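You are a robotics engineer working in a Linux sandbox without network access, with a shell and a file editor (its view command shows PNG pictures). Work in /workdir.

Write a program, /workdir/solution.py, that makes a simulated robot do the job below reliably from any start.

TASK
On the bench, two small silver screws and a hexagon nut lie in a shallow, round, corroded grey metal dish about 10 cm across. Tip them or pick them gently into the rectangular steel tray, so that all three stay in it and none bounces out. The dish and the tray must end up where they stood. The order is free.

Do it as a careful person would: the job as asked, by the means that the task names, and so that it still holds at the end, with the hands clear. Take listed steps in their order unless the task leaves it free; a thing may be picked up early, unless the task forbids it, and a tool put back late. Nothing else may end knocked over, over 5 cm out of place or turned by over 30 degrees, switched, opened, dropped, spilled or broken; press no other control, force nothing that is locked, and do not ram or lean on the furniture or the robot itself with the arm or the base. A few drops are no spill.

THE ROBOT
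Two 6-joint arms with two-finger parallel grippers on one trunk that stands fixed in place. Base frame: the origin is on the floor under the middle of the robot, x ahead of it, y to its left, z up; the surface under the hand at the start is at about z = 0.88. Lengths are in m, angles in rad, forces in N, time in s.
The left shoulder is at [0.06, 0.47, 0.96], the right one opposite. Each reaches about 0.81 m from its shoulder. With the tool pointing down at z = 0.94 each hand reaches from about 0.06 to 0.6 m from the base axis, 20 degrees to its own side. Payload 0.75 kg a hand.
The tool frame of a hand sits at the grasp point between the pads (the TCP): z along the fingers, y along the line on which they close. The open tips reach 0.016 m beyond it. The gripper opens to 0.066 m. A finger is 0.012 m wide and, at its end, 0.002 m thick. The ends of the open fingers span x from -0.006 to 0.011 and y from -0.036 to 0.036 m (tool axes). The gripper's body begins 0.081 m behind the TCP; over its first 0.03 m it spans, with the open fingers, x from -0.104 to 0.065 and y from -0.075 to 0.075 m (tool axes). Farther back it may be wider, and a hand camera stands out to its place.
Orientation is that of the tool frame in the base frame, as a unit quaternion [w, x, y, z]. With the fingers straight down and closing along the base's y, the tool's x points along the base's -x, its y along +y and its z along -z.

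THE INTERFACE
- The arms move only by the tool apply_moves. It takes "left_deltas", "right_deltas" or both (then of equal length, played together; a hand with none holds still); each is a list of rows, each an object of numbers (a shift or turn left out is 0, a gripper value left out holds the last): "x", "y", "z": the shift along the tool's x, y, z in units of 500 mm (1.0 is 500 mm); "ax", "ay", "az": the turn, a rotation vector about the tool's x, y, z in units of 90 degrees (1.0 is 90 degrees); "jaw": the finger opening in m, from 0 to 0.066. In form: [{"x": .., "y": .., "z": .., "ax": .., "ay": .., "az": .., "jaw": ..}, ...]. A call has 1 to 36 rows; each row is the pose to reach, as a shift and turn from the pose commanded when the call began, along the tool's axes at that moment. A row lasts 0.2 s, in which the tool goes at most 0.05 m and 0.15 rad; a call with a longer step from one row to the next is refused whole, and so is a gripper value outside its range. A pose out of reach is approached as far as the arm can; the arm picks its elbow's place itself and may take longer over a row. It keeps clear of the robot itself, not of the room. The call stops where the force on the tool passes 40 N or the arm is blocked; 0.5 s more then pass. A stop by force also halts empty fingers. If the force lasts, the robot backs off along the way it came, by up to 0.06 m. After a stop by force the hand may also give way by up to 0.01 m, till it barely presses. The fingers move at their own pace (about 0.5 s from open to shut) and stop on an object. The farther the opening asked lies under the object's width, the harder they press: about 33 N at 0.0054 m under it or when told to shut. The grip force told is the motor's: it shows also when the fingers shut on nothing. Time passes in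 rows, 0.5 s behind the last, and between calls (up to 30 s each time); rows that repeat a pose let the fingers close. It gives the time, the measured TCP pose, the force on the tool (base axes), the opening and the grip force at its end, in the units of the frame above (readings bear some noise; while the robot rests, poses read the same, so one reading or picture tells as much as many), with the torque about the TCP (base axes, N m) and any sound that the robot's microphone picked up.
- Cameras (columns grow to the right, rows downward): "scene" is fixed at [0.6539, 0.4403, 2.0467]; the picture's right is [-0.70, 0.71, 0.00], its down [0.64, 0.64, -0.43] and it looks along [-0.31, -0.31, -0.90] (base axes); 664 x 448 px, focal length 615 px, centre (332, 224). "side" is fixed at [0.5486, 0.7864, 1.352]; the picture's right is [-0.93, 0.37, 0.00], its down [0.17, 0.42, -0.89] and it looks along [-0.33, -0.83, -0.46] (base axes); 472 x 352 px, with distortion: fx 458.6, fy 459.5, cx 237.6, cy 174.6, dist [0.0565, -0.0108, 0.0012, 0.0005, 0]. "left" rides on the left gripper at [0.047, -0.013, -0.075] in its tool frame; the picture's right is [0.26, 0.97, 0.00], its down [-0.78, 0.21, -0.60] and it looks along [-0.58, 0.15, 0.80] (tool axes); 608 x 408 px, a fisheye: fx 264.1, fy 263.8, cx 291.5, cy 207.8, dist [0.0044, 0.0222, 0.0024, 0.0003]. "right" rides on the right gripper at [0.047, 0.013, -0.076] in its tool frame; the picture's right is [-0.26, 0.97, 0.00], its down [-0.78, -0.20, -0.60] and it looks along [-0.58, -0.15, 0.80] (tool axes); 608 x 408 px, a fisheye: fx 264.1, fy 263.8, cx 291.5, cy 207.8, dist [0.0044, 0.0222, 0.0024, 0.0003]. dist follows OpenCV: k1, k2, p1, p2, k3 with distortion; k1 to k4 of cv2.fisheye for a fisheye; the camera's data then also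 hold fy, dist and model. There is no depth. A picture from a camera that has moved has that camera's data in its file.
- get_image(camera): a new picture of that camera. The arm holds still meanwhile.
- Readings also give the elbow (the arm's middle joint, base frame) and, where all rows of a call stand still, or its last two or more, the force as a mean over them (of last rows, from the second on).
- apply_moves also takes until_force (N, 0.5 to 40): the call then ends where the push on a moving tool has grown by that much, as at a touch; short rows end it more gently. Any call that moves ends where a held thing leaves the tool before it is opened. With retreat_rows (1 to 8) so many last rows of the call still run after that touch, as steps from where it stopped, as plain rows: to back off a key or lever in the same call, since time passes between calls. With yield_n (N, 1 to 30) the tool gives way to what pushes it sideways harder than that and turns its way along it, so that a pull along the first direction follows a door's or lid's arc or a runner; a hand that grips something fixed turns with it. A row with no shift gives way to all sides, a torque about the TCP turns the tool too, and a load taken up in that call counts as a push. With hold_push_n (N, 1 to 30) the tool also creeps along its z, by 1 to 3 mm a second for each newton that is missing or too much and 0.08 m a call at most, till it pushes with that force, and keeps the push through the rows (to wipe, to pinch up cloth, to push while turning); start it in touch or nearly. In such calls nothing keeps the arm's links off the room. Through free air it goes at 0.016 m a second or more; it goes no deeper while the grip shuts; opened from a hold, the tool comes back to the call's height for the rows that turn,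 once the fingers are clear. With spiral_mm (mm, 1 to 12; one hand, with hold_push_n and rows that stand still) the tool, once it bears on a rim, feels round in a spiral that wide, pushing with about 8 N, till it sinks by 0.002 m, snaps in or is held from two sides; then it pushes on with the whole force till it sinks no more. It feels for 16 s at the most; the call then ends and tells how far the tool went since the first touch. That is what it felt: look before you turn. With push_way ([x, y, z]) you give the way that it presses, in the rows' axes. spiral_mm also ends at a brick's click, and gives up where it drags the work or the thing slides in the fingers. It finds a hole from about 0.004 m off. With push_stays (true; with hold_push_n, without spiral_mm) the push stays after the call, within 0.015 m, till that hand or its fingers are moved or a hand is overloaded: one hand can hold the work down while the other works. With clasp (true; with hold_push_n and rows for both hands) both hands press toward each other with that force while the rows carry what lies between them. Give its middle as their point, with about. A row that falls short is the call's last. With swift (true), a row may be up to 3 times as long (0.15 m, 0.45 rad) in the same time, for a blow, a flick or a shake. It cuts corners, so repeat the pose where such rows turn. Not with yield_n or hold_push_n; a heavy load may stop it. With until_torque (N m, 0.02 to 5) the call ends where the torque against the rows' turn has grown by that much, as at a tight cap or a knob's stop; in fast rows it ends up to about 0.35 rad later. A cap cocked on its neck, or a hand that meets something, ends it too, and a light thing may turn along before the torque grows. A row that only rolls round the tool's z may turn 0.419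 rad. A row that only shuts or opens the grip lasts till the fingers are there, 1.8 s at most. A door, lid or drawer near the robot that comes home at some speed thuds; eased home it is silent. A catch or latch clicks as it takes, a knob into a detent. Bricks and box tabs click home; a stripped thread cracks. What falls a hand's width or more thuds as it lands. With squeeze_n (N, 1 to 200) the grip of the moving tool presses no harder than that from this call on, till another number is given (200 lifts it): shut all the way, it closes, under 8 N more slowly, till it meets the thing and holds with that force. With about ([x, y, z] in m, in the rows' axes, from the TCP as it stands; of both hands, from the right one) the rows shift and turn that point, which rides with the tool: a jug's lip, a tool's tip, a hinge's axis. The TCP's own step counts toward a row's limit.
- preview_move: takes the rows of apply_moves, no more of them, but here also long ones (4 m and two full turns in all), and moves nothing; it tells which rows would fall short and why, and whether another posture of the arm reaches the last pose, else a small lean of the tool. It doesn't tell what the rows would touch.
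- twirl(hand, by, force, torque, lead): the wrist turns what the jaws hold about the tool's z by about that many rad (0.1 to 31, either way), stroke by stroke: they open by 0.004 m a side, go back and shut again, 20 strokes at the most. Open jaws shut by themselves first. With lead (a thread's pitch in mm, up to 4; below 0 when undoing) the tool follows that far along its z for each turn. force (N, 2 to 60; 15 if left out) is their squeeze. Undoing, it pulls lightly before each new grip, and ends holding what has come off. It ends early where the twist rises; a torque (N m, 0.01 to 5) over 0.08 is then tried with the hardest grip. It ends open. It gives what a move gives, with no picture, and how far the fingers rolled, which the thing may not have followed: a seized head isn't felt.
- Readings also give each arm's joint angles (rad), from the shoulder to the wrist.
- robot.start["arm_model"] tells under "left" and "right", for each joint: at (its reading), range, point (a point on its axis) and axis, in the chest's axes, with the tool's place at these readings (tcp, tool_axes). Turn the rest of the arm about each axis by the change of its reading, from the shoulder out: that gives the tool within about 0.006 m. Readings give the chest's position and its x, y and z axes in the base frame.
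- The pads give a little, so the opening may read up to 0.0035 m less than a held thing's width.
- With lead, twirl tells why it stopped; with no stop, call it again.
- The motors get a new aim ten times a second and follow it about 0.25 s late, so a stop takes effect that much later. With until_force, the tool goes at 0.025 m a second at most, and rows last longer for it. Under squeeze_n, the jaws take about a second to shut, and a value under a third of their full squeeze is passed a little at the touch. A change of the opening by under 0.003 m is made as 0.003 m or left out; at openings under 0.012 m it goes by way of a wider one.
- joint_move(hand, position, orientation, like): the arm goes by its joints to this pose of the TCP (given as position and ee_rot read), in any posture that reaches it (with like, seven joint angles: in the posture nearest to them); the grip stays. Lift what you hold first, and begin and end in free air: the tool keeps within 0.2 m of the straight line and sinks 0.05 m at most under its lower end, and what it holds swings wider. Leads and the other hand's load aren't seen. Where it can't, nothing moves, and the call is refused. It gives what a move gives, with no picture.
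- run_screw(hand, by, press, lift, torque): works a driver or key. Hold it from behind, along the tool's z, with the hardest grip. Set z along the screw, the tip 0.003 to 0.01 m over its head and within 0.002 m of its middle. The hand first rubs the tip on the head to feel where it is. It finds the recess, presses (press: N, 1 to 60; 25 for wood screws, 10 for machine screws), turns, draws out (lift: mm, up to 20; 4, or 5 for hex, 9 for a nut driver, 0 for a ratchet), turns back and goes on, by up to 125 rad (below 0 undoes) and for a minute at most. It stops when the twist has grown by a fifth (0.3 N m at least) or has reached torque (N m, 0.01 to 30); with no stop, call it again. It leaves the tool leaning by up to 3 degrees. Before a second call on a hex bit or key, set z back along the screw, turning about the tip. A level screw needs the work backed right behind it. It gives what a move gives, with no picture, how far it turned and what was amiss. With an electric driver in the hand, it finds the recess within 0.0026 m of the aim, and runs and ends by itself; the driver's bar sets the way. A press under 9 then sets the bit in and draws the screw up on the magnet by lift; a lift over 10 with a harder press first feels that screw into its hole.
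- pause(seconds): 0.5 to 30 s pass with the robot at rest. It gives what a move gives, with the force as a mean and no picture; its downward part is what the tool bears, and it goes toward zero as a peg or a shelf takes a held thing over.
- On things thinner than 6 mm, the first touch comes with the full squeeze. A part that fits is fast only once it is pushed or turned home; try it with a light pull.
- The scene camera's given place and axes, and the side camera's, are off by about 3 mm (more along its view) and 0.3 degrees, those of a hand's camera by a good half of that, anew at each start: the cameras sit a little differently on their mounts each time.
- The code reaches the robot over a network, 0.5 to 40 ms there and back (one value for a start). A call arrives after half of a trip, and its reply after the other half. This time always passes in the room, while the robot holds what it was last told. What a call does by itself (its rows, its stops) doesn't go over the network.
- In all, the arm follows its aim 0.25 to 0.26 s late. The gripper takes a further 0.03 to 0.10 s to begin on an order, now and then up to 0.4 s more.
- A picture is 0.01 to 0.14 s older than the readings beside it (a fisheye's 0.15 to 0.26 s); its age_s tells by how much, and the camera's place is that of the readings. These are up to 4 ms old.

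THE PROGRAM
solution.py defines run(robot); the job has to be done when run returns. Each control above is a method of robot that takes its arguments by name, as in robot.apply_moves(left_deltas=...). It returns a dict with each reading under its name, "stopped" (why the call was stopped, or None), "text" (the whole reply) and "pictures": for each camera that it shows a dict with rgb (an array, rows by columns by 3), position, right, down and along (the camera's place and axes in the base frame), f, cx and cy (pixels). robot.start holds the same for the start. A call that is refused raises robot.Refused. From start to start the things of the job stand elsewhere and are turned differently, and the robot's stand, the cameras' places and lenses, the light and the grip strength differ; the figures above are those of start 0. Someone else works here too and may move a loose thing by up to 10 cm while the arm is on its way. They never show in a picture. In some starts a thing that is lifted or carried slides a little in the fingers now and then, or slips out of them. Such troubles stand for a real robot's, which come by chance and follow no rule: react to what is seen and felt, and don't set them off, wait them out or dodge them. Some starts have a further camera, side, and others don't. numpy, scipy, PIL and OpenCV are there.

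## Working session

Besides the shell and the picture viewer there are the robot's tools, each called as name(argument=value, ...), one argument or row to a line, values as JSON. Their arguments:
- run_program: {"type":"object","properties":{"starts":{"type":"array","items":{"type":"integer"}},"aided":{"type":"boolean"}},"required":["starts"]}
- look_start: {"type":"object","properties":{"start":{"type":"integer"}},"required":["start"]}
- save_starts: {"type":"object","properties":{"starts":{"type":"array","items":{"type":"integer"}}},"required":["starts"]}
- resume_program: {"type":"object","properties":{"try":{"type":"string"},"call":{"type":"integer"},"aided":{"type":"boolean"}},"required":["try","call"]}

Start 0 reads:
time_s: 0.0
left_position: [0.2973, 0.1929, 1.1305]
left_ee_rot: [-0.003, 0.001, 1.0, 0.004]
left_contact_force: [-1.0, 0.6, 1.0]
left_torque: [-0.01, -0.05, 0.03]
left_gripper_width: 0.066
left_finger_force: 0.1
left_joint angles: [0.864, 0.056, 0.0, 1.265, 0.0, 1.833, 0.86]
left_elbow: [0.1097, 0.4121, 1.2561]
right_position: [0.2879, -0.0336, 1.0869]
right_ee_rot: [-0.004, -0.001, 1.0, -0.005]
right_contact_force: [0.4, 1.9, 1.5]
right_torque: [-0.05, 0.04, -0.02]
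right_gripper_width: 0.066
right_finger_force: 0.0
right_joint angles: [1.089, 0.59, 0.0, 0.606, 0.002, 1.962, 1.086]
right_elbow: [0.1599, -0.278, 1.1761]
chest position: [0.0001, -0.0001, 0.9601]
chest axes: [[1.0, 0.0, 0.0], [0.0, 1.0, 0.0], [0.0, 0.0, 1.0]]
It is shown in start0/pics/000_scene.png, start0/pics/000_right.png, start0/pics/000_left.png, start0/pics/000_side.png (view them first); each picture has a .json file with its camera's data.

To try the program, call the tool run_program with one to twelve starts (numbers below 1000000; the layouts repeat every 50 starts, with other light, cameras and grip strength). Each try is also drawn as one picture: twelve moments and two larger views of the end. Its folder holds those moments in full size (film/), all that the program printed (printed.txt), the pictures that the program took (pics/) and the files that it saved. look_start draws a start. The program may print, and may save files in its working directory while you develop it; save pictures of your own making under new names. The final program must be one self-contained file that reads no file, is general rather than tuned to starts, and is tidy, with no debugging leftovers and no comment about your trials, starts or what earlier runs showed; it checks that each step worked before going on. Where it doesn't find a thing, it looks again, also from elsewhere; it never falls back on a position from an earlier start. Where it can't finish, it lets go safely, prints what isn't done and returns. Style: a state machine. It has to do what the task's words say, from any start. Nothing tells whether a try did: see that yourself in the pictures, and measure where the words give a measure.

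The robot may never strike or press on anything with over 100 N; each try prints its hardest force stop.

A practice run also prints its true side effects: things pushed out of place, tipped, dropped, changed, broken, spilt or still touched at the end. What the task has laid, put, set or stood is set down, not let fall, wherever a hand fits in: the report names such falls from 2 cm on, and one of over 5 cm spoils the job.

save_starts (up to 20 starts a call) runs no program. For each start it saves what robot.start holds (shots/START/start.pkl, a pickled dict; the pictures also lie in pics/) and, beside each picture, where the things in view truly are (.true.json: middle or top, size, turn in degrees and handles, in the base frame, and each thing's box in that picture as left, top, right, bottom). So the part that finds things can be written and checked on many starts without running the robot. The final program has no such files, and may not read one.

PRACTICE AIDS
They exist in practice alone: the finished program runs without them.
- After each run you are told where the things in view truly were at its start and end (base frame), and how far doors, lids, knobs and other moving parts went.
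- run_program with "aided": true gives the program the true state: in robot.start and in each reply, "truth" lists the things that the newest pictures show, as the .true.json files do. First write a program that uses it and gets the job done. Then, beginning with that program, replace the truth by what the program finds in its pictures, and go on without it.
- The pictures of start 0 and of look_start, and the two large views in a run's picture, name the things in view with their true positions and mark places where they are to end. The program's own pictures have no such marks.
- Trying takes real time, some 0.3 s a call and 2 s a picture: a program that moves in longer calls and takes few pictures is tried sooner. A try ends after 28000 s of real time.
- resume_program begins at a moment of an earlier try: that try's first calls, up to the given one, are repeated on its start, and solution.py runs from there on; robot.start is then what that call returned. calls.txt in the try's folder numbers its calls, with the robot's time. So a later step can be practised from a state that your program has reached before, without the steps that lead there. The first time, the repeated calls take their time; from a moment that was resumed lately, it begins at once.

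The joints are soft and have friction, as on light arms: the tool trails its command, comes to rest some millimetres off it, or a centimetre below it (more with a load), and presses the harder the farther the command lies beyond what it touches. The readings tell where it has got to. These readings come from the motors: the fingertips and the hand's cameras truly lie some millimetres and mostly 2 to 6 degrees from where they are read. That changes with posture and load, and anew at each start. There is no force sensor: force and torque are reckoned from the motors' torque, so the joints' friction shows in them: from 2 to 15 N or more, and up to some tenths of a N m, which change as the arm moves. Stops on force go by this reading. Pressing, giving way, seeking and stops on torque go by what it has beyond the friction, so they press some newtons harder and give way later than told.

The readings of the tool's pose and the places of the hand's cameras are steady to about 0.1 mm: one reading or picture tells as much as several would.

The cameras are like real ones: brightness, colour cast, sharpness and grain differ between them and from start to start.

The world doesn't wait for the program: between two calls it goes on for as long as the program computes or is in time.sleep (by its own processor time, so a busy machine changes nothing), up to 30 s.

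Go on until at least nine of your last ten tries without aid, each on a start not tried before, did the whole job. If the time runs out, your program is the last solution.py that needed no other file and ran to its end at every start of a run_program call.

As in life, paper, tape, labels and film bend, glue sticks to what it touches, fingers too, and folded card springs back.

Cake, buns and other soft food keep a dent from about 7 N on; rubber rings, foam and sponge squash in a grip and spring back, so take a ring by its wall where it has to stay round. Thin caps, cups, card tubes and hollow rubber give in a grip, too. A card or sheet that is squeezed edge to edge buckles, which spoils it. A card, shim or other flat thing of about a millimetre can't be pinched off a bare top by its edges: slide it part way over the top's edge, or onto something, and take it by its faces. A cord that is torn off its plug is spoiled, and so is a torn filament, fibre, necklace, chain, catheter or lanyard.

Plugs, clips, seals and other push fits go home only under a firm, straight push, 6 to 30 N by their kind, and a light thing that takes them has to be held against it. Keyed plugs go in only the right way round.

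```bash
cd /workdir; ls -laR . | head -50; cat start0/pics/*.json; nproc; free -g; python3 -V; pip list 2>/dev/null
```

```text
.:
total 16
drwxr-xr-x  4 agent agent 4096 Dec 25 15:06 .
drwxr-xr-x 22 root  root  4096 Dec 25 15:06 ..
drwxr-xr-x  2 agent agent 4096 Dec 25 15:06 pics
drwxr-xr-x  3 agent agent 4096 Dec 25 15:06 start0

./pics:
total 8
drwxr-xr-x 2 agent agent 4096 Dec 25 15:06 .
drwxr-xr-x 4 agent agent 4096 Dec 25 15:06 ..

./start0:
total 12
drwxr-xr-x 3 agent agent 4096 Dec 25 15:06 .
drwxr-xr-x 4 agent agent 4096 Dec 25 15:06 ..
drwxr-xr-x 2 agent agent 4096 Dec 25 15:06 pics

./start0/pics:
total 1440
drwxr-xr-x 2 agent agent   4096 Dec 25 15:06 .
drwxr-xr-x 3 agent agent   4096 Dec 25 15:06 ..
-rw-r--r-- 1 agent agent    272 Jan  1  1970 000_left.json
-rw-r--r-- 1 agent agent 415772 Jan  1  1970 000_left.png
-rw-r--r-- 1 agent agent    274 Jan  1  1970 000_right.json
-rw-r--r-- 1 agent agent 366999 Jan  1  1970 000_right.png
-rw-r--r-- 1 agent agent    196 Jan  1  1970 000_scene.json
-rw-r--r-- 1 agent agent 420056 Jan  1  1970 000_scene.png
-rw-r--r-- 1 agent agent    272 Jan  1  1970 000_side.json
-rw-r--r-- 1 agent agent 239397 Jan  1  1970 000_side.png
{"position": [0.2504, 0.1797, 1.2074], "right": [-0.2543, 0.967, 0.0109], "down": [0.7804, 0.1985, 0.5929], "along": [0.5713, 0.1593, -0.8051], "f": 264.1, "cx": 291.5, "cy": 207.8, "fy": 263.8, "dist": [0.0044, 0.0222, 0.0024, 0.0003], "model": "fisheye", "age_s": 0.186}{"position": [0.2415, -0.0203, 1.1623], "right": [0.2538, 0.9671, -0.013], "down": [0.7811, -0.197, 0.5925], "along": [0.5705, -0.1606, -0.8054], "f": 264.1, "cx": 291.5, "cy": 207.8, "fy": 263.8, "dist": [0.0044, 0.0222, 0.0024, 0.0003], "model": "fisheye", "age_s": 0.168}{"position": [0.6539, 0.4403, 2.0467], "right": [-0.705, 0.7092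, 0.0], "down": [0.6393, 0.6355, -0.4329], "along": [-0.307, -0.3052, -0.9015], "f": 615.4, "cx": 332.0, "cy": 224.0, "age_s": 0.074}{"position": [0.5486, 0.7864, 1.352], "right": [-0.9301, 0.3673, 0.0], "down": [0.1675, 0.424, -0.89], "along": [-0.3269, -0.8278, -0.4559], "f": 458.6, "cx": 237.6, "cy": 174.6, "fy": 459.5, "dist": [0.0565, -0.0108, 0.0012, 0.0005, 0], "model": "radial", "age_s": 0.112}2
               total        used        free      shared  buff/cache   available
Mem:               3           0           3           0           0           3
Swap:              0           0           0
Python 3.13.15
```

View /workdir/start0/pics/000_scene.png

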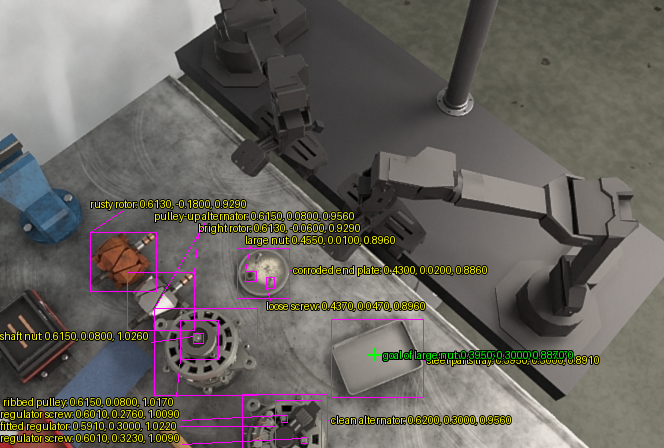

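View /workdir/start0/pics/000_right.png

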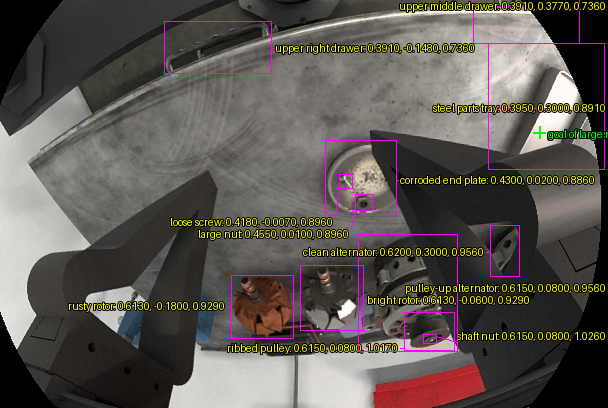

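View /workdir/start0/pics/000_left.png

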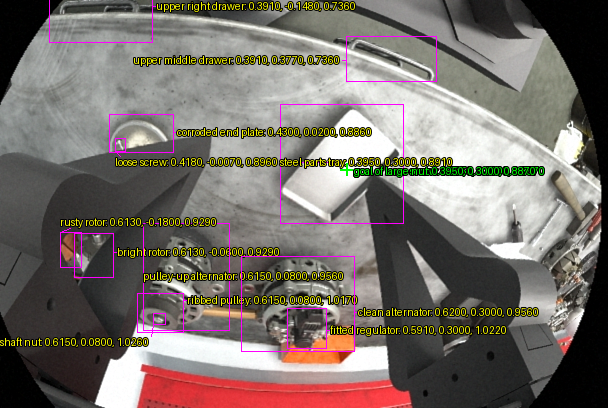

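View /workdir/start0/pics/000_side.png

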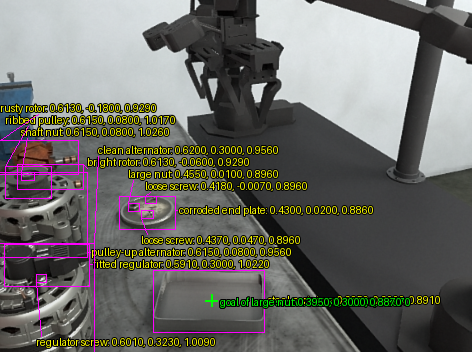

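save_starts(
  starts=[0,1,2,3,4,5,6,7,8,9,10,11,12,13,14,15,16,17,18,19],
)

```text
shots/0: start.pkl, pics/000_scene.true.json, pics/000_right.true.json, pics/000_left.true.json, pics/000_side.true.json
shots/1: start.pkl, pics/000_scene.true.json, pics/000_right.true.json, pics/000_left.true.json, pics/000_side.true.json
shots/2: start.pkl, pics/000_scene.true.json, pics/000_right.true.json, pics/000_left.true.json, pics/000_side.true.json
shots/3: start.pkl, pics/000_scene.true.json, pics/000_right.true.json, pics/000_left.true.json, pics/000_side.true.json
shots/4: start.pkl, pics/000_scene.true.json, pics/000_right.true.json, pics/000_left.true.json, pics/000_side.true.json
shots/5: start.pkl, pics/000_scene.true.json, pics/000_right.true.json, pics/000_left.true.json, pics/000_side.true.json
shots/6: start.pkl, pics/000_scene.true.json, pics/000_right.true.json, pics/000_left.true.json, pics/000_side.true.json
shots/7: start.pkl, pics/000_scene.true.json, pics/000_right.true.json, pics/000_left.true.json, pics/000_side.true.json
shots/8: start.pkl, pics/000_scene.true.json, pics/000_right.true.json, pics/000_left.true.json, pics/000_side.true.json
shots/9: start.pkl, pics/000_scene.true.json, pics/000_right.true.json, pics/000_left.true.json, pics/000_side.true.json
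shots/10: start.pkl, pics/000_scene.true.json, pics/000_right.true.json, pics/000_left.true.json, pics/000_side.true.json
shots/11: start.pkl, pics/000_scene.true.json, pics/000_right.true.json, pics/000_left.true.json, pics/000_side.true.json
shots/12: start.pkl, pics/000_scene.true.json, pics/000_right.true.json, pics/000_left.true.json, pics/000_side.true.json
shots/13: start.pkl, pics/000_scene.true.json, pics/000_right.true.json, pics/000_left.true.json, pics/000_side.true.json
shots/14: start.pkl, pics/000_scene.true.json, pics/000_right.true.json, pics/000_left.true.json, pics/000_side.true.json
shots/15: start.pkl, pics/000_scene.true.json, pics/000_right.true.json, pics/000_left.true.json, pics/000_side.true.json
shots/16: start.pkl, pics/000_scene.true.json, pics/000_right.true.json, pics/000_left.true.json, pics/000_side.true.json
shots/17: start.pkl, pics/000_scene.true.json, pics/000_right.true.json, pics/000_left.true.json, pics/000_side.true.json
shots/18: start.pkl, pics/000_scene.true.json, pics/000_right.true.json, pics/000_left.true.json, pics/000_side.true.json
shots/19: start.pkl, pics/000_scene.true.json, pics/000_right.true.json, pics/000_left.true.json, pics/000_side.true.json
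```

```bash
cd /workdir; ls -R shots/0; cat shots/0/pics/000_scene.true.json; echo; python3 -c "
import pickle
d=pickle.load(open('shots/0/start.pkl','rb'))
for k,v in d.items():
    if k=='pictures':
        for c,p in v.items(): print(c,{a:(b.shape if hasattr(b,'shape') and b.ndim==3 else b) for a,b in p.items()})
    else: print(k,repr(v))
"; python3 -c "import cv2,scipy,numpy;print(cv2.__version__,scipy.__version__,numpy.__version__)"; python3 -c "import torch" ; python3 -c "import sklearn"; python3 -c "import matplotlib"; which gcc g++ cc
```

```text
shots/0:
pics
start.pkl

shots/0/pics:
000_left.json
000_left.png
000_left.true.json
000_right.json
000_right.png
000_right.true.json
000_scene.json
000_scene.png
000_scene.true.json
000_side.json
000_side.png
000_side.true.json
{"time_s": 0.0, "things": [{"name": "loose screw", "centre": [0.437, 0.047, 0.896], "size": [0.01, 0.01, 0.022], "yaw": -90.0, "tilt": 82, "foot_top_z": [0.888, 0.903], "box": [266, 277, 274, 288]}, {"name": "steel parts tray", "centre": [0.395, 0.3, 0.891], "size": [0.15, 0.1, 0.022], "yaw": 157.0, "tilt": 0, "foot_top_z": [0.88, 0.902], "box": [331, 319, 423, 397]}, {"name": "loose screw", "centre": [0.418, -0.007, 0.896], "size": [0.01, 0.01, 0.022], "yaw": 129.0, "tilt": 82, "foot_top_z": [0.888, 0.903]}, {"name": "large nut", "centre": [0.455, 0.01, 0.896], "size": [0.022, 0.022, 0.008], "yaw": -90.0, "tilt": 0, "foot_top_z": [0.892, 0.9], "box": [245, 271, 256, 281]}, {"name": "corroded end plate", "centre": [0.43, 0.02, 0.886], "size": [0.104, 0.104, 0.012], "yaw": -90.0, "tilt": 0, "foot_top_z": [0.88, 0.892], "box": [237, 248, 289, 298]}, {"name": "fitted regulator", "centre": [0.591, 0.3, 1.022], "size": [0.061, 0.087, 0.028], "yaw": -90.0, "tilt": 0, "foot_top_z": [1.008, 1.036], "box":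 [275, 400, 321, 448]}, {"name": "regulator screw", "centre": [0.601, 0.276, 1.009], "size": [0.01, 0.01, 0.012], "yaw": -90.0, "tilt": 0, "foot_top_z": [1.003, 1.015], "box": [281, 415, 287, 422]}, {"name": "regulator screw", "centre": [0.601, 0.323, 1.009], "size": [0.01, 0.01, 0.012], "yaw": -90.0, "tilt": 0, "foot_top_z": [1.003, 1.015], "box": [301, 437, 307, 443]}, {"name": "shaft nut", "centre": [0.615, 0.08, 1.026], "size": [0.017, 0.017, 0.009], "yaw": -70.0, "tilt": 0, "foot_top_z": [1.021, 1.03], "box": [193, 333, 203, 343]}, {"name": "ribbed pulley", "centre": [0.615, 0.08, 1.017], "size": [0.06, 0.06, 0.024], "yaw": -70.0, "tilt": 0, "foot_top_z": [1.005, 1.029], "box": [180, 320, 218, 359]}, {"name": "bright rotor", "centre": [0.613, -0.06, 0.929], "size": [0.098, 0.098, 0.15], "yaw": -90.0, "tilt": 90, "foot_top_z": [0.875, 0.982], "box": [127, 272, 194, 330]}, {"name": "pulley-up alternator", "centre": [0.615, 0.08, 0.956], "size": [0.2, 0.135, 0.152], "yaw": -70.0, "tilt": 0, "foot_top_z": [0.88, 1.032], "box": [154, 308, 257, 395]}, {"name": "upper right drawer", "centre": [0.391, -0.148, 0.736], "handles": [[0.218, -0.147, 0.755]], "moves": "slides", "axis": [-1.0, 0.0, 0.0], "now": 0.0, "shut_open": [0.0, 0.32]}, {"name": "clean alternator", "centre": [0.62, 0.3, 0.956], "size": [0.204, 0.136, 0.152], "yaw": -90.0, "tilt": 0, "foot_top_z": [0.88, 1.032], "box": [242, 394, 327, 448]}, {"name": "rusty rotor", "centre": [0.613, -0.18, 0.929], "size": [0.098, 0.098, 0.15], "yaw": -90.0, "tilt": 90, "foot_top_z": [0.875, 0.982], "box": [90, 232, 156, 291]}, {"name": "upper middle drawer", "centre": [0.391, 0.377, 0.736], "handles": [[0.218, 0.377, 0.755]], "moves": "slides", "axis": [-1.0, 0.0, 0.0], "now": 0.0, "shut_open": [0.0, 0.32]}]}
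stopped None
text 'time_s: 0.0\nleft_position: [0.2973, 0.1929, 1.1305]\nleft_ee_rot: [-0.003, 0.001, 1.0, 0.004]\nleft_contact_force: [-1.0, 0.6, 1.0]\nleft_torque: [-0.01, -0.05, 0.03]\nleft_gripper_width: 0.066\nleft_finger_force: 0.1\nleft_joint angles: [0.864, 0.056, 0.0, 1.265, 0.0, 1.833, 0.86]\nleft_elbow: [0.1097, 0.4121, 1.2561]\nright_position: [0.2879, -0.0336, 1.0869]\nright_ee_rot: [-0.004, -0.001, 1.0, -0.005]\nright_contact_force: [0.4, 1.9, 1.5]\nright_torque: [-0.05, 0.04, -0.02]\nright_gripper_width: 0.066\nright_finger_force: 0.0\nright_joint angles: [1.089, 0.59, 0.0, 0.606, 0.002, 1.962, 1.086]\nright_elbow: [0.1599, -0.278, 1.1761]\nchest position: [0.0001, -0.0001, 0.9601]\nchest axes: [[1.0, 0.0, 0.0], [0.0, 1.0, 0.0], [0.0, 0.0, 1.0]]'
time_s 0.0
left_position [0.2973, 0.1929, 1.1305]
left_ee_rot [-0.003, 0.001, 1.0, 0.004]
left_contact_force [-1.0, 0.6, 1.0]
left_torque [-0.01, -0.05, 0.03]
left_gripper_width 0.066
left_finger_force 0.1
left_joint angles [0.864, 0.056, 0.0, 1.265, 0.0, 1.833, 0.86]
left_elbow [0.1097, 0.4121, 1.2561]
right_position [0.2879, -0.0336, 1.0869]
right_ee_rot [-0.004, -0.001, 1.0, -0.005]
right_contact_force [0.4, 1.9, 1.5]
right_torque [-0.05, 0.04, -0.02]
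right_gripper_width 0.066
right_finger_force 0.0
right_joint angles [1.089, 0.59, 0.0, 0.606, 0.002, 1.962, 1.086]
right_elbow [0.1599, -0.278, 1.1761]
chest position [0.0001, -0.0001, 0.9601]
chest axes [[1.0, 0.0, 0.0], [0.0, 1.0, 0.0], [0.0, 0.0, 1.0]]
scene {'position': array([0.6539, 0.4403, 2.0467]), 'right': array([-0.705 ,  0.7092,  0.    ]), 'down': array([ 0.6393,  0.6355, -0.4329]), 'along': array([-0.307 , -0.3052, -0.9015]), 'f': 615.4, 'cx': 332.0, 'cy': 224.0, 'age_s': 0.074, 'rgb': (448, 664, 3)}
right {'position': array([ 0.2415, -0.0203,  1.1623]), 'right': array([ 0.2538,  0.9671, -0.013 ]), 'down': array([ 0.7811, -0.197 ,  0.5925]), 'along': array([ 0.5705, -0.1606, -0.8054]), 'f': 264.1, 'cx': 291.5, 'cy': 207.8, 'fy': 263.8, 'dist': array([0.0044, 0.0222, 0.0024, 0.0003]), 'model': 'fisheye', 'age_s': 0.168, 'rgb': (408, 608, 3)}
left {'position': array([0.2504, 0.1797, 1.2074]), 'right': array([-0.2543,  0.967 ,  0.0109]), 'down': array([0.7804, 0.1985, 0.5929]), 'along': array([ 0.5713,  0.1593, -0.8051]), 'f': 264.1, 'cx': 291.5, 'cy': 207.8, 'fy': 263.8, 'dist': array([0.0044, 0.0222, 0.0024, 0.0003]), 'model': 'fisheye', 'age_s': 0.186, 'rgb': (408, 608, 3)}
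side {'position': array([0.5486, 0.7864, 1.352 ]), 'right': array([-0.9301,  0.3673,  0.    ]), 'down': array([ 0.1675,  0.424 , -0.89  ]), 'along': array([-0.3269, -0.8278, -0.4559]), 'f': 458.6, 'cx': 237.6, 'cy': 174.6, 'fy': 459.5, 'dist': array([ 0.0565, -0.0108,  0.0012,  0.0005,  0.    ]), 'model': 'radial', 'age_s': 0.112, 'rgb': (352, 472, 3)}
arm_model {'left': {'at': [0.86307, 0.05672, 0.0, 1.26449, -0.00035, 1.83225, 0.86062], 'range': [[-3.05433, 3.05433], [-1.81514, 1.22173], [0.0, 0.0], [0.03491, 3.10669], [-3.05433, 3.05433], [-1.8326, 2.19911], [-3.05433, 3.05433]], 'point': [[0.06, 0.47, -0.048], [0.06, 0.47, 0.0], [0.06, 0.47, 0.0], [0.1097, 0.4119, 0.2961], [0.2357, 0.2647, 0.3456], [0.2987, 0.191, 0.3703], [0.2979, 0.192, 0.2655]], 'axis': [[0.0, 0.0, -1.0], [0.7599, 0.6501, 0.0], [0.0, 0.0, 0.0], [0.7599, 0.6501, 0.0], [-0.6299, 0.7363, -0.247], [0.7598, 0.6502, 0.0004], [0.0074, -0.0092, 0.9999]], 'slides': [False, False, False, False, False, False, False], 'tcp': [0.2973, 0.1929, 0.1705], 'tool_axes': [[-1.0, 0.0015, 0.0066], [0.0016, 1.0, 0.0092], [-0.0066, 0.0092, -0.9999]]}, 'right': {'at': [1.08874, 0.58905, 0.0, 0.60493, 0.00244, 1.96158, 1.08647], 'range': [[-3.05433, 3.05433], [-1.81514, 1.22173], [0.0, 0.0], [0.03491, 3.10669], [-3.05433, 3.05433], [-1.8326, 2.19911], [-3.05433, 3.05433]], 'point': [[0.06, -0.47, -0.0481], [0.06, -0.47, 0.0], [0.06, -0.47, 0.0], [0.1602, -0.2784, 0.2163], [0.2465, -0.1137, 0.2899], [0.2896, -0.0313, 0.3267], [0.2887, -0.0325, 0.222]], 'axis': [[0.0, 0.0, 1.0], [-0.886, 0.4637, 0.0], [0.0, 0.0, 0.0], [-0.886, 0.4637, 0.0], [0.4311, 0.8239, 0.368], [-0.8864, 0.4629, 0.0023], [-0.0085, -0.0113, -0.9999]], 'slides': [False, False, False, False, False, False, False], 'tcp': [0.288, -0.0336, 0.127], 'tool_axes':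 [[-1.0, -0.0023, 0.0077], [-0.0024, 0.9999, -0.0113], [-0.0077, -0.0113, -0.9999]]}}
4.12.0 1.16.1 2.3.5Traceback (most recent call last):
  File "<string>", line 1, in <module>
    import torch
ModuleNotFoundError: No module named 'torch'
Traceback (most recent call last):
  File "<string>", line 1, in <module>
    import sklearn
ModuleNotFoundError: No module named 'sklearn'
Traceback (most recent call last):
  File "<string>", line 1, in <module>
    import matplotlib
ModuleNotFoundError: No module named 'matplotlib'
which: no gcc in (/usr/local/sbin:/usr/local/bin:/usr/sbin:/usr/bin:/sbin:/bin)
which: no g++ in (/usr/local/sbin:/usr/local/bin:/usr/sbin:/usr/bin:/sbin:/bin)
which: no cc in (/usr/local/sbin:/usr/local/bin:/usr/sbin:/usr/bin:/sbin:/bin)
```

save_starts(
  starts=[20,21,22,23,24,25,26,27,28,29,30,31,32,33,34,35,36,37,38,39],
)

```text
shots/20: start.pkl, pics/000_scene.true.json, pics/000_right.true.json, pics/000_left.true.json, pics/000_side.true.json
shots/21: start.pkl, pics/000_scene.true.json, pics/000_right.true.json, pics/000_left.true.json, pics/000_side.true.json
shots/22: start.pkl, pics/000_scene.true.json, pics/000_right.true.json, pics/000_left.true.json, pics/000_side.true.json
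shots/23: start.pkl, pics/000_scene.true.json, pics/000_right.true.json, pics/000_left.true.json, pics/000_side.true.json
shots/24: start.pkl, pics/000_scene.true.json, pics/000_right.true.json, pics/000_left.true.json, pics/000_side.true.json
shots/25: start.pkl, pics/000_scene.true.json, pics/000_right.true.json, pics/000_left.true.json, pics/000_side.true.json
shots/26: start.pkl, pics/000_scene.true.json, pics/000_right.true.json, pics/000_left.true.json, pics/000_side.true.json
shots/27: start.pkl, pics/000_scene.true.json, pics/000_right.true.json, pics/000_left.true.json, pics/000_side.true.json
shots/28: start.pkl, pics/000_scene.true.json, pics/000_right.true.json, pics/000_left.true.json, pics/000_side.true.json
shots/29: start.pkl, pics/000_scene.true.json, pics/000_right.true.json, pics/000_left.true.json, pics/000_side.true.json
shots/30: start.pkl, pics/000_scene.true.json, pics/000_right.true.json, pics/000_left.true.json, pics/000_side.true.json
shots/31: start.pkl, pics/000_scene.true.json, pics/000_right.true.json, pics/000_left.true.json, pics/000_side.true.json
shots/32: start.pkl, pics/000_scene.true.json, pics/000_right.true.json, pics/000_left.true.json, pics/000_side.true.json
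shots/33: start.pkl, pics/000_scene.true.json, pics/000_right.true.json, pics/000_left.true.json, pics/000_side.true.json
shots/34: start.pkl, pics/000_scene.true.json, pics/000_right.true.json, pics/000_left.true.json, pics/000_side.true.json
shots/35: start.pkl, pics/000_scene.true.json, pics/000_right.true.json, pics/000_left.true.json, pics/000_side.true.json
shots/36: start.pkl, pics/000_scene.true.json, pics/000_right.true.json, pics/000_left.true.json, pics/000_side.true.json
shots/37: start.pkl, pics/000_scene.true.json, pics/000_right.true.json, pics/000_left.true.json, pics/000_side.true.json
shots/38: start.pkl, pics/000_scene.true.json, pics/000_right.true.json, pics/000_left.true.json, pics/000_side.true.json
shots/39: start.pkl, pics/000_scene.true.json, pics/000_right.true.json, pics/000_left.true.json, pics/000_side.true.json
```

```bash
cd /workdir; mkdir -p dev; cat > dev/layout.py <<'E'
import json,glob,pickle,os,sys
import numpy as np
for s in sorted(int(x) for x in os.listdir('shots')):
    th={}
    d=pickle.load(open(f'shots/{s}/start.pkl','rb'))
    seen=set()
    for f in glob.glob(f'shots/{s}/pics/*.true.json'):
        for t in json.load(open(f))['things']:
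            k=(t['name'],tuple(t['centre']))
            if k in seen: continue
            seen.add(k); th.setdefault(t['name'],[]).append(t)
    dish=th['corroded end plate'][0]; tr=th['steel parts tray'][0]
    c=np.array(dish['centre'])
    print(s,'dish',dish['centre'],dish['size'],'tray',tr['centre'],tr['yaw'],tr['size'],'cams',list(d['pictures']), 'sh',d['arm_model']['left']['point'][1],d['chest position'])
    print('    ',[(np.round(np.array(t['centre'])-c,3).tolist(),t['yaw'],t['tilt']) for t in th.get('loose screw',[])+th.get('large nut',[])])
    print('    ',[(n,v[0]['centre'][:2]) for n,v in th.items() if n not in ('loose screw','large nut','corroded end plate','steel parts tray') and 'drawer' not in n and 'regulator' not in n and 'shaft' not in n and 'ribbed' not in n])
E
python3 dev/layout.py
```

```text
0 dish [0.43, 0.02, 0.886] [0.104, 0.104, 0.012] tray [0.395, 0.3, 0.891] 157.0 [0.15, 0.1, 0.022] cams ['scene', 'right', 'left', 'side'] sh [0.06, 0.47, 0.0] [0.0001, -0.0001, 0.9601]
     [([0.007, 0.027, 0.01], -90.0, 82), ([-0.012, -0.027, 0.01], 129.0, 82), ([0.025, -0.01, 0.01], -90.0, 0)]
     [('bright rotor', [0.613, -0.06]), ('pulley-up alternator', [0.615, 0.08]), ('clean alternator', [0.62, 0.3]), ('rusty rotor', [0.613, -0.18])]
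1 dish [0.43, -0.03, 0.886] [0.104, 0.104, 0.012] tray [0.397, 0.166, 0.891] 150.0 [0.15, 0.1, 0.022] cams ['scene', 'right', 'left', 'side'] sh [0.06, 0.47, 0.0] [0.0001, 0.0, 0.96]
     [([0.007, 0.027, 0.01], -90.0, 82), ([-0.012, -0.027, 0.01], 129.0, 82), ([0.025, -0.01, 0.01], -90.0, 0)]
     [('clean alternator', [0.62, 0.25]), ('pulley-up alternator', [0.615, 0.03]), ('bright rotor', [0.613, -0.11]), ('rusty rotor', [0.613, -0.23])]
2 dish [0.43, -0.08, 0.886] [0.104, 0.104, 0.012] tray [0.411, 0.128, 0.891] 57.0 [0.15, 0.1, 0.022] cams ['scene', 'right', 'left', 'side'] sh [0.06, 0.47, 0.0] [0.0001, -0.0003, 0.96]
     [([0.007, 0.027, 0.01], -90.0, 82), ([-0.012, -0.027, 0.01], 129.0, 82), ([0.025, -0.01, 0.01], -90.0, 0)]
     [('bright rotor', [0.613, -0.16]), ('rusty rotor', [0.613, -0.28]), ('pulley-up alternator', [0.615, -0.02]), ('clean alternator', [0.62, 0.2])]
3 dish [0.43, -0.03, 0.886] [0.104, 0.104, 0.012] tray [0.428, 0.272, 0.891] 85.0 [0.15, 0.1, 0.022] cams ['scene', 'right', 'left', 'side'] sh [0.06, 0.47, 0.0] [0.0002, 0.0, 0.9601]
     [([0.007, 0.027, 0.01], -90.0, 82), ([-0.012, -0.027, 0.01], 129.0, 82), ([0.025, -0.01, 0.01], -90.0, 0)]
     [('clean alternator', [0.62, 0.25]), ('pulley-up alternator', [0.615, 0.03]), ('bright rotor', [0.613, -0.11]), ('rusty rotor', [0.613, -0.23])]
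4 dish [0.43, -0.03, 0.886] [0.104, 0.104, 0.012] tray [0.392, 0.184, 0.891] -43.0 [0.15, 0.1, 0.022] cams ['scene', 'right', 'left', 'side'] sh [0.06, 0.47, 0.0] [0.0001, -0.0001, 0.9599]
     [([0.007, 0.027, 0.01], -90.0, 82), ([-0.012, -0.027, 0.01], 129.0, 82), ([0.025, -0.01, 0.01], -90.0, 0)]
     [('clean alternator', [0.62, 0.25]), ('pulley-up alternator', [0.615, 0.03]), ('bright rotor', [0.613, -0.11]), ('rusty rotor', [0.613, -0.23])]
5 dish [0.43, -0.03, 0.886] [0.104, 0.104, 0.012] tray [0.413, 0.275, 0.891] -8.0 [0.15, 0.1, 0.022] cams ['scene', 'right', 'left', 'side'] sh [0.06, 0.47, 0.0] [-0.0001, 0.0001, 0.96]
     [([0.007, 0.027, 0.01], -90.0, 82), ([-0.012, -0.027, 0.01], 129.0, 82), ([0.025, -0.01, 0.01], -90.0, 0)]
     [('clean alternator', [0.62, 0.25]), ('bright rotor', [0.613, -0.11]), ('pulley-up alternator', [0.615, 0.03]), ('rusty rotor', [0.613, -0.23])]
6 dish [0.48, -0.03, 0.886] [0.104, 0.104, 0.012] tray [0.501, 0.21, 0.891] 0.0 [0.15, 0.1, 0.022] cams ['scene', 'right', 'left', 'side'] sh [0.06, 0.47, 0.0] [0.0001, 0.0, 0.9602]
     [([0.007, 0.027, 0.01], -90.0, 82), ([-0.012, -0.027, 0.01], 129.0, 82), ([0.025, -0.01, 0.01], -90.0, 0)]
     [('clean alternator', [0.67, 0.25]), ('pulley-up alternator', [0.665, 0.03]), ('bright rotor', [0.663, -0.11])]
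7 dish [0.48, -0.03, 0.886] [0.104, 0.104, 0.012] tray [0.426, 0.27, 0.891] 135.0 [0.15, 0.1, 0.022] cams ['scene', 'right', 'left', 'side'] sh [0.06, 0.47, 0.0] [0.0, -0.0002, 0.9599]
     [([0.007, 0.027, 0.01], -90.0, 82), ([-0.012, -0.027, 0.01], 129.0, 82), ([0.025, -0.01, 0.01], -90.0, 0)]
     [('clean alternator', [0.67, 0.25]), ('pulley-up alternator', [0.665, 0.03]), ('bright rotor', [0.663, -0.11])]
8 dish [0.48, 0.02, 0.886] [0.104, 0.104, 0.012] tray [0.467, 0.184, 0.891] 91.0 [0.15, 0.1, 0.022] cams ['scene', 'right', 'left', 'side'] sh [0.06, 0.47, 0.0] [0.0, -0.0, 0.96]
     [([0.007, 0.027, 0.01], -90.0, 82), ([-0.012, -0.027, 0.01], 129.0, 82), ([0.025, -0.01, 0.01], -90.0, 0)]
     [('pulley-up alternator', [0.665, 0.08]), ('clean alternator', [0.67, 0.3]), ('bright rotor', [0.663, -0.06]), ('rusty rotor', [0.663, -0.18])]
9 dish [0.48, -0.08, 0.886] [0.104, 0.104, 0.012] tray [0.475, 0.123, 0.891] 6.0 [0.15, 0.1, 0.022] cams ['scene', 'right', 'left', 'side'] sh [0.06, 0.47, 0.0] [0.0, -0.0, 0.9599]
     [([0.007, 0.027, 0.01], -90.0, 82), ([-0.012, -0.027, 0.01], 129.0, 82), ([0.025, -0.01, 0.01], -90.0, 0)]
     [('bright rotor', [0.663, -0.16]), ('pulley-up alternator', [0.665, -0.02]), ('rusty rotor', [0.663, -0.28]), ('clean alternator', [0.67, 0.2])]
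10 dish [0.43, -0.03, 0.886] [0.104, 0.104, 0.012] tray [0.404, 0.194, 0.891] -125.0 [0.15, 0.1, 0.022] cams ['scene', 'right', 'left', 'side'] sh [0.06, 0.47, 0.0] [0.0001, 0.0002, 0.9598]
     [([0.007, 0.027, 0.01], -90.0, 82), ([-0.012, -0.027, 0.01], 129.0, 82), ([0.025, -0.01, 0.01], -90.0, 0)]
     [('pulley-up alternator', [0.615, 0.03]), ('bright rotor', [0.613, -0.11]), ('rusty rotor', [0.613, -0.23]), ('clean alternator', [0.62, 0.25])]
11 dish [0.48, -0.03, 0.886] [0.104, 0.104, 0.012] tray [0.367, 0.138, 0.891] -39.0 [0.15, 0.1, 0.022] cams ['scene', 'right', 'left', 'side'] sh [0.06, 0.47, 0.0] [-0.0001, -0.0, 0.9599]
     [([0.007, 0.027, 0.01], -90.0, 82), ([-0.012, -0.027, 0.01], 129.0, 82), ([0.025, -0.01, 0.01], -90.0, 0)]
     [('clean alternator', [0.67, 0.25]), ('pulley-up alternator', [0.665, 0.03]), ('bright rotor', [0.663, -0.11]), ('rusty rotor', [0.663, -0.23])]
12 dish [0.48, 0.02, 0.886] [0.104, 0.104, 0.012] tray [0.421, 0.252, 0.891] -157.0 [0.15, 0.1, 0.022] cams ['scene', 'right', 'left', 'side'] sh [0.06, 0.47, 0.0] [0.0, 0.0, 0.9601]
     [([0.007, 0.027, 0.01], -90.0, 82), ([-0.012, -0.027, 0.01], 129.0, 82), ([0.025, -0.01, 0.01], -90.0, 0)]
     [('clean alternator', [0.67, 0.3]), ('pulley-up alternator', [0.665, 0.08]), ('bright rotor', [0.663, -0.06]), ('rusty rotor', [0.663, -0.18])]
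13 dish [0.43, -0.03, 0.886] [0.104, 0.104, 0.012] tray [0.393, 0.2, 0.891] -41.0 [0.15, 0.1, 0.022] cams ['scene', 'right', 'left', 'side'] sh [0.06, 0.47, 0.0] [-0.0, 0.0, 0.9601]
     [([0.007, 0.027, 0.01], -90.0, 82), ([-0.012, -0.027, 0.01], 129.0, 82), ([0.025, -0.01, 0.01], -90.0, 0)]
     [('pulley-up alternator', [0.615, 0.03]), ('bright rotor', [0.613, -0.11]), ('rusty rotor', [0.613, -0.23]), ('clean alternator', [0.62, 0.25])]
14 dish [0.48, -0.03, 0.886] [0.104, 0.104, 0.012] tray [0.391, 0.214, 0.891] 134.0 [0.15, 0.1, 0.022] cams ['scene', 'right', 'left', 'side'] sh [0.06, 0.47, 0.0] [-0.0001, 0.0001, 0.96]
     [([0.007, 0.027, 0.01], -90.0, 82), ([-0.012, -0.027, 0.01], 129.0, 82), ([0.025, -0.01, 0.01], -90.0, 0)]
     [('clean alternator', [0.67, 0.25]), ('pulley-up alternator', [0.665, 0.03]), ('bright rotor', [0.663, -0.11]), ('rusty rotor', [0.663, -0.23])]
15 dish [0.48, -0.08, 0.886] [0.104, 0.104, 0.012] tray [0.449, 0.112, 0.891] 25.0 [0.15, 0.1, 0.022] cams ['scene', 'right', 'left', 'side'] sh [0.06, 0.47, 0.0] [-0.0, -0.0002, 0.9601]
     [([0.007, 0.027, 0.01], -90.0, 82), ([-0.012, -0.027, 0.01], 129.0, 82), ([0.025, -0.01, 0.01], -90.0, 0)]
     [('pulley-up alternator', [0.665, -0.02]), ('bright rotor', [0.663, -0.16]), ('clean alternator', [0.67, 0.2])]
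16 dish [0.43, -0.13, 0.886] [0.104, 0.104, 0.012] tray [0.374, 0.161, 0.891] -81.0 [0.15, 0.1, 0.022] cams ['scene', 'right', 'left', 'side'] sh [0.06, 0.47, 0.0] [0.0001, 0.0001, 0.9599]
     [([0.007, 0.027, 0.01], -90.0, 82), ([-0.012, -0.027, 0.01], 129.0, 82), ([0.025, -0.01, 0.01], -90.0, 0)]
     [('bright rotor', [0.613, -0.21]), ('rusty rotor', [0.613, -0.33]), ('pulley-up alternator', [0.615, -0.07]), ('clean alternator', [0.62, 0.15])]
17 dish [0.43, -0.03, 0.886] [0.104, 0.104, 0.012] tray [0.369, 0.185, 0.891] 4.0 [0.15, 0.1, 0.022] cams ['scene', 'right', 'left', 'side'] sh [0.06, 0.47, 0.0] [0.0, 0.0001, 0.9601]
     [([0.007, 0.027, 0.01], -90.0, 82), ([-0.012, -0.027, 0.01], 129.0, 82), ([0.025, -0.01, 0.01], -90.0, 0)]
     [('bright rotor', [0.613, -0.11]), ('rusty rotor', [0.613, -0.23]), ('pulley-up alternator', [0.615, 0.03]), ('clean alternator', [0.62, 0.25])]
18 dish [0.43, -0.03, 0.886] [0.104, 0.104, 0.012] tray [0.401, 0.108, 0.891] 172.0 [0.15, 0.1, 0.022] cams ['scene', 'right', 'left', 'side'] sh [0.06, 0.47, 0.0] [-0.0, 0.0001, 0.9599]
     [([0.007, 0.027, 0.01], -90.0, 82), ([-0.012, -0.027, 0.01], 129.0, 82), ([0.025, -0.01, 0.01], -90.0, 0)]
     [('bright rotor', [0.613, -0.11]), ('pulley-up alternator', [0.615, 0.03]), ('rusty rotor', [0.613, -0.23]), ('clean alternator', [0.62, 0.25])]
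19 dish [0.43, -0.03, 0.886] [0.104, 0.104, 0.012] tray [0.384, 0.218, 0.891] -61.0 [0.15, 0.1, 0.022] cams ['scene', 'right', 'left', 'side'] sh [0.06, 0.47, 0.0] [-0.0, -0.0001, 0.9601]
     [([0.007, 0.027, 0.01], -90.0, 82), ([-0.012, -0.027, 0.01], 129.0, 82), ([0.025, -0.01, 0.01], -90.0, 0)]
     [('bright rotor', [0.613, -0.11]), ('pulley-up alternator', [0.615, 0.03]), ('rusty rotor', [0.613, -0.23]), ('clean alternator', [0.62, 0.25])]
20 dish [0.43, 0.02, 0.886] [0.104, 0.104, 0.012] tray [0.359, 0.316, 0.891] 142.0 [0.15, 0.1, 0.022] cams ['scene', 'right', 'left', 'side'] sh [0.06, 0.47, 0.0] [-0.0002, 0.0, 0.9597]
     [([0.007, 0.027, 0.01], -90.0, 82), ([-0.012, -0.027, 0.01], 129.0, 82), ([0.025, -0.01, 0.01], -90.0, 0)]
     [('bright rotor', [0.613, -0.06]), ('rusty rotor', [0.613, -0.18]), ('pulley-up alternator', [0.615, 0.08]), ('clean alternator', [0.62, 0.3])]
21 dish [0.43, 0.02, 0.886] [0.104, 0.104, 0.012] tray [0.367, 0.287, 0.891] 44.0 [0.15, 0.1, 0.022] cams ['scene', 'right', 'left', 'side'] sh [0.06, 0.47, 0.0] [-0.0, -0.0001, 0.9601]
     [([0.007, 0.027, 0.01], -90.0, 82), ([-0.012, -0.027, 0.01], 129.0, 82), ([0.025, -0.01, 0.01], -90.0, 0)]
     [('pulley-up alternator', [0.615, 0.08]), ('clean alternator', [0.62, 0.3]), ('bright rotor', [0.613, -0.06]), ('rusty rotor', [0.613, -0.18])]
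22 dish [0.43, -0.03, 0.886] [0.104, 0.104, 0.012] tray [0.382, 0.136, 0.891] 0.0 [0.15, 0.1, 0.022] cams ['scene', 'right', 'left', 'side'] sh [0.06, 0.47, 0.0] [-0.0001, 0.0001, 0.9599]
     [([0.007, 0.027, 0.01], -90.0, 82), ([-0.012, -0.027, 0.01], 129.0, 82), ([0.025, -0.01, 0.01], -90.0, 0)]
     [('clean alternator', [0.62, 0.25]), ('pulley-up alternator', [0.615, 0.03]), ('bright rotor', [0.613, -0.11]), ('rusty rotor', [0.613, -0.23])]
23 dish [0.43, -0.08, 0.886] [0.104, 0.104, 0.012] tray [0.386, 0.134, 0.891] 94.0 [0.15, 0.1, 0.022] cams ['scene', 'right', 'left', 'side'] sh [0.06, 0.47, 0.0] [0.0001, 0.0, 0.9602]
     [([0.007, 0.027, 0.01], -90.0, 82), ([-0.012, -0.027, 0.01], 129.0, 82), ([0.025, -0.01, 0.01], -90.0, 0)]
     [('bright rotor', [0.613, -0.16]), ('rusty rotor', [0.613, -0.28]), ('pulley-up alternator', [0.615, -0.02]), ('clean alternator', [0.62, 0.2])]
24 dish [0.43, -0.03, 0.886] [0.104, 0.104, 0.012] tray [0.302, 0.188, 0.891] -73.0 [0.15, 0.1, 0.022] cams ['scene', 'right', 'left', 'side'] sh [0.06, 0.47, 0.0] [0.0001, -0.0001, 0.9601]
     [([0.007, 0.027, 0.01], -90.0, 82), ([-0.012, -0.027, 0.01], 129.0, 82), ([0.025, -0.01, 0.01], -90.0, 0)]
     [('pulley-up alternator', [0.615, 0.03]), ('bright rotor', [0.613, -0.11]), ('rusty rotor', [0.613, -0.23]), ('clean alternator', [0.62, 0.25])]
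25 dish [0.43, 0.02, 0.886] [0.104, 0.104, 0.012] tray [0.416, 0.337, 0.891] -71.0 [0.15, 0.1, 0.022] cams ['scene', 'right', 'left', 'side'] sh [0.06, 0.47, 0.0] [0.0001, -0.0002, 0.9601]
     [([0.007, 0.027, 0.01], -90.0, 82), ([-0.012, -0.027, 0.01], 129.0, 82), ([0.025, -0.01, 0.01], -90.0, 0)]
     [('clean alternator', [0.62, 0.3]), ('pulley-up alternator', [0.615, 0.08]), ('bright rotor', [0.613, -0.06]), ('rusty rotor', [0.613, -0.18])]
26 dish [0.43, -0.03, 0.886] [0.104, 0.104, 0.012] tray [0.336, 0.16, 0.891] -91.0 [0.15, 0.1, 0.022] cams ['scene', 'right', 'left', 'side'] sh [0.06, 0.47, 0.0] [0.0, 0.0001, 0.96]
     [([0.007, 0.027, 0.01], -90.0, 82), ([-0.012, -0.027, 0.01], 129.0, 82), ([0.025, -0.01, 0.01], -90.0, 0)]
     [('bright rotor', [0.613, -0.11]), ('pulley-up alternator', [0.615, 0.03]), ('rusty rotor', [0.613, -0.23]), ('clean alternator', [0.62, 0.25])]
27 dish [0.43, -0.03, 0.886] [0.104, 0.104, 0.012] tray [0.343, 0.198, 0.891] -67.0 [0.15, 0.1, 0.022] cams ['scene', 'right', 'left', 'side'] sh [0.06, 0.47, 0.0] [0.0001, -0.0002, 0.96]
     [([0.007, 0.027, 0.01], -90.0, 82), ([-0.012, -0.027, 0.01], 129.0, 82), ([0.025, -0.01, 0.01], -90.0, 0)]
     [('clean alternator', [0.62, 0.25]), ('pulley-up alternator', [0.615, 0.03]), ('bright rotor', [0.613, -0.11]), ('rusty rotor', [0.613, -0.23])]
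28 dish [0.43, -0.03, 0.886] [0.104, 0.104, 0.012] tray [0.393, 0.175, 0.891] -147.0 [0.15, 0.1, 0.022] cams ['scene', 'right', 'left', 'side'] sh [0.06, 0.47, 0.0] [-0.0001, -0.0001, 0.9599]
     [([0.007, 0.027, 0.01], -90.0, 82), ([-0.012, -0.027, 0.01], 129.0, 82), ([0.025, -0.01, 0.01], -90.0, 0)]
     [('pulley-up alternator', [0.615, 0.03]), ('bright rotor', [0.613, -0.11]), ('clean alternator', [0.62, 0.25]), ('rusty rotor', [0.613, -0.23])]
29 dish [0.48, 0.02, 0.886] [0.104, 0.104, 0.012] tray [0.42, 0.306, 0.891] 136.0 [0.15, 0.1, 0.022] cams ['scene', 'right', 'left', 'side'] sh [0.06, 0.47, 0.0] [0.0001, -0.0001, 0.9601]
     [([0.007, 0.027, 0.01], -90.0, 82), ([-0.012, -0.027, 0.01], 129.0, 82), ([0.025, -0.01, 0.01], -90.0, 0)]
     [('clean alternator', [0.67, 0.3]), ('pulley-up alternator', [0.665, 0.08]), ('bright rotor', [0.663, -0.06]), ('rusty rotor', [0.663, -0.18])]
30 dish [0.43, -0.03, 0.886] [0.104, 0.104, 0.012] tray [0.394, 0.236, 0.891] -160.0 [0.15, 0.1, 0.022] cams ['scene', 'right', 'left', 'side'] sh [0.06, 0.47, 0.0] [-0.0002, -0.0001, 0.9601]
     [([0.007, 0.027, 0.01], -90.0, 82), ([-0.012, -0.027, 0.01], 129.0, 82), ([0.025, -0.01, 0.01], -90.0, 0)]
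     [('clean alternator', [0.62, 0.25]), ('pulley-up alternator', [0.615, 0.03]), ('bright rotor', [0.613, -0.11]), ('rusty rotor', [0.613, -0.23])]
31 dish [0.48, -0.03, 0.886] [0.104, 0.104, 0.012] tray [0.405, 0.227, 0.891] 5.0 [0.15, 0.1, 0.022] cams ['scene', 'right', 'left', 'side'] sh [0.06, 0.47, 0.0] [-0.0, -0.0001, 0.9601]
     [([0.007, 0.027, 0.01], -90.0, 82), ([-0.012, -0.027, 0.01], 129.0, 82), ([0.025, -0.01, 0.01], -90.0, 0)]
     [('pulley-up alternator', [0.665, 0.03]), ('bright rotor', [0.663, -0.11]), ('rusty rotor', [0.663, -0.23])]
32 dish [0.43, -0.03, 0.886] [0.104, 0.104, 0.012] tray [0.381, 0.196, 0.891] -56.0 [0.15, 0.1, 0.022] cams ['scene', 'right', 'left', 'side'] sh [0.06, 0.47, 0.0] [0.0, 0.0001, 0.9599]
     [([0.007, 0.027, 0.01], -90.0, 82), ([-0.012, -0.027, 0.01], 129.0, 82), ([0.025, -0.01, 0.01], -90.0, 0)]
     [('pulley-up alternator', [0.615, 0.03]), ('bright rotor', [0.613, -0.11]), ('clean alternator', [0.62, 0.25]), ('rusty rotor', [0.613, -0.23])]
33 dish [0.43, -0.03, 0.886] [0.104, 0.104, 0.012] tray [0.396, 0.132, 0.891] -33.0 [0.15, 0.1, 0.022] cams ['scene', 'right', 'left', 'side'] sh [0.06, 0.47, 0.0] [0.0, -0.0002, 0.96]
     [([0.007, 0.027, 0.01], -90.0, 82), ([-0.012, -0.027, 0.01], 129.0, 82), ([0.025, -0.01, 0.01], -90.0, 0)]
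     [('bright rotor', [0.613, -0.11]), ('pulley-up alternator', [0.615, 0.03]), ('rusty rotor', [0.613, -0.23]), ('clean alternator', [0.62, 0.25])]
34 dish [0.48, -0.03, 0.886] [0.104, 0.104, 0.012] tray [0.409, 0.254, 0.891] 157.0 [0.15, 0.1, 0.022] cams ['scene', 'right', 'left', 'side'] sh [0.06, 0.47, 0.0] [-0.0001, -0.0001, 0.96]
     [([0.007, 0.027, 0.01], -90.0, 82), ([-0.012, -0.027, 0.01], 129.0, 82), ([0.025, -0.01, 0.01], -90.0, 0)]
     [('clean alternator', [0.67, 0.25]), ('pulley-up alternator', [0.665, 0.03]), ('bright rotor', [0.663, -0.11]), ('rusty rotor', [0.663, -0.23])]
35 dish [0.43, 0.02, 0.886] [0.104, 0.104, 0.012] tray [0.359, 0.268, 0.891] -32.0 [0.15, 0.1, 0.022] cams ['scene', 'right', 'left', 'side'] sh [0.06, 0.47, 0.0] [-0.0002, 0.0001, 0.9601]
     [([0.007, 0.027, 0.01], -90.0, 82), ([-0.012, -0.027, 0.01], 129.0, 82), ([0.025, -0.01, 0.01], -90.0, 0)]
     [('clean alternator', [0.62, 0.3]), ('bright rotor', [0.613, -0.06]), ('pulley-up alternator', [0.615, 0.08]), ('rusty rotor', [0.613, -0.18])]
36 dish [0.43, -0.03, 0.886] [0.104, 0.104, 0.012] tray [0.349, 0.181, 0.891] 29.0 [0.15, 0.1, 0.022] cams ['scene', 'right', 'left', 'side'] sh [0.06, 0.47, 0.0] [0.0001, -0.0, 0.9599]
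     [([0.007, 0.027, 0.01], -90.0, 82), ([-0.012, -0.027, 0.01], 129.0, 82), ([0.025, -0.01, 0.01], -90.0, 0)]
     [('clean alternator', [0.62, 0.25]), ('pulley-up alternator', [0.615, 0.03]), ('bright rotor', [0.613, -0.11]), ('rusty rotor', [0.613, -0.23])]
37 dish [0.43, -0.03, 0.886] [0.104, 0.104, 0.012] tray [0.298, 0.094, 0.891] -98.0 [0.15, 0.1, 0.022] cams ['scene', 'right', 'left', 'side'] sh [0.06, 0.47, 0.0] [0.0001, -0.0002, 0.9599]
     [([0.007, 0.027, 0.01], -90.0, 82), ([-0.012, -0.027, 0.01], 129.0, 82), ([0.025, -0.01, 0.01], -90.0, 0)]
     [('pulley-up alternator', [0.615, 0.03]), ('bright rotor', [0.613, -0.11]), ('rusty rotor', [0.613, -0.23]), ('clean alternator', [0.62, 0.25])]
38 dish [0.43, 0.02, 0.886] [0.104, 0.104, 0.012] tray [0.412, 0.288, 0.891] 127.0 [0.15, 0.1, 0.022] cams ['scene', 'right', 'left', 'side'] sh [0.06, 0.47, 0.0] [-0.0001, 0.0, 0.96]
     [([0.007, 0.027, 0.01], -90.0, 82), ([-0.012, -0.027, 0.01], 129.0, 82), ([0.025, -0.01, 0.01], -90.0, 0)]
     [('pulley-up alternator', [0.615, 0.08]), ('bright rotor', [0.613, -0.06]), ('clean alternator', [0.62, 0.3]), ('rusty rotor', [0.613, -0.18])]
39 dish [0.43, -0.03, 0.886] [0.104, 0.104, 0.012] tray [0.422, 0.241, 0.891] -160.0 [0.15, 0.1, 0.022] cams ['scene', 'right', 'left', 'side'] sh [0.06, 0.47, 0.0] [0.0, 0.0001, 0.9602]
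     [([0.007, 0.027, 0.01], -90.0, 82), ([-0.012, -0.027, 0.01], 129.0, 82), ([0.025, -0.01, 0.01], -90.0, 0)]
     [('pulley-up alternator', [0.615, 0.03]), ('bright rotor', [0.613, -0.11]), ('clean alternator', [0.62, 0.25]), ('rusty rotor', [0.613, -0.23])]
```

```bash
cd /workdir; cat > dev/mont.py <<'E'
import pickle,sys,cv2,numpy as np
cam=sys.argv[1]; ss=[int(x) for x in sys.argv[2].split(',')]
ims=[]
for s in ss:
    d=pickle.load(open(f'shots/{s}/start.pkl','rb'))
    im=cv2.resize(d['pictures'][cam]['rgb'],(600,404)); im=im.copy()
    cv2.putText(im,str(s),(5,20),0,0.7,(255,255,0),2); ims.append(im)
while len(ims)%3: ims.append(ims[0]*0)
cv2.imwrite('/tmp/m.png',np.vstack([np.hstack(ims[i:i+3]) for i in range(0,len(ims),3)])[...,::-1])
E
python3 dev/mont.py scene 0,1,2,3,6,9,16,24,37; cp /tmp/m.png /tmp/m1.png;  python3 dev/mont.py right 0,1,2,3,6,9,16,24,37; cp /tmp/m.png /tmp/m2.png
```

```text
(no output)
```

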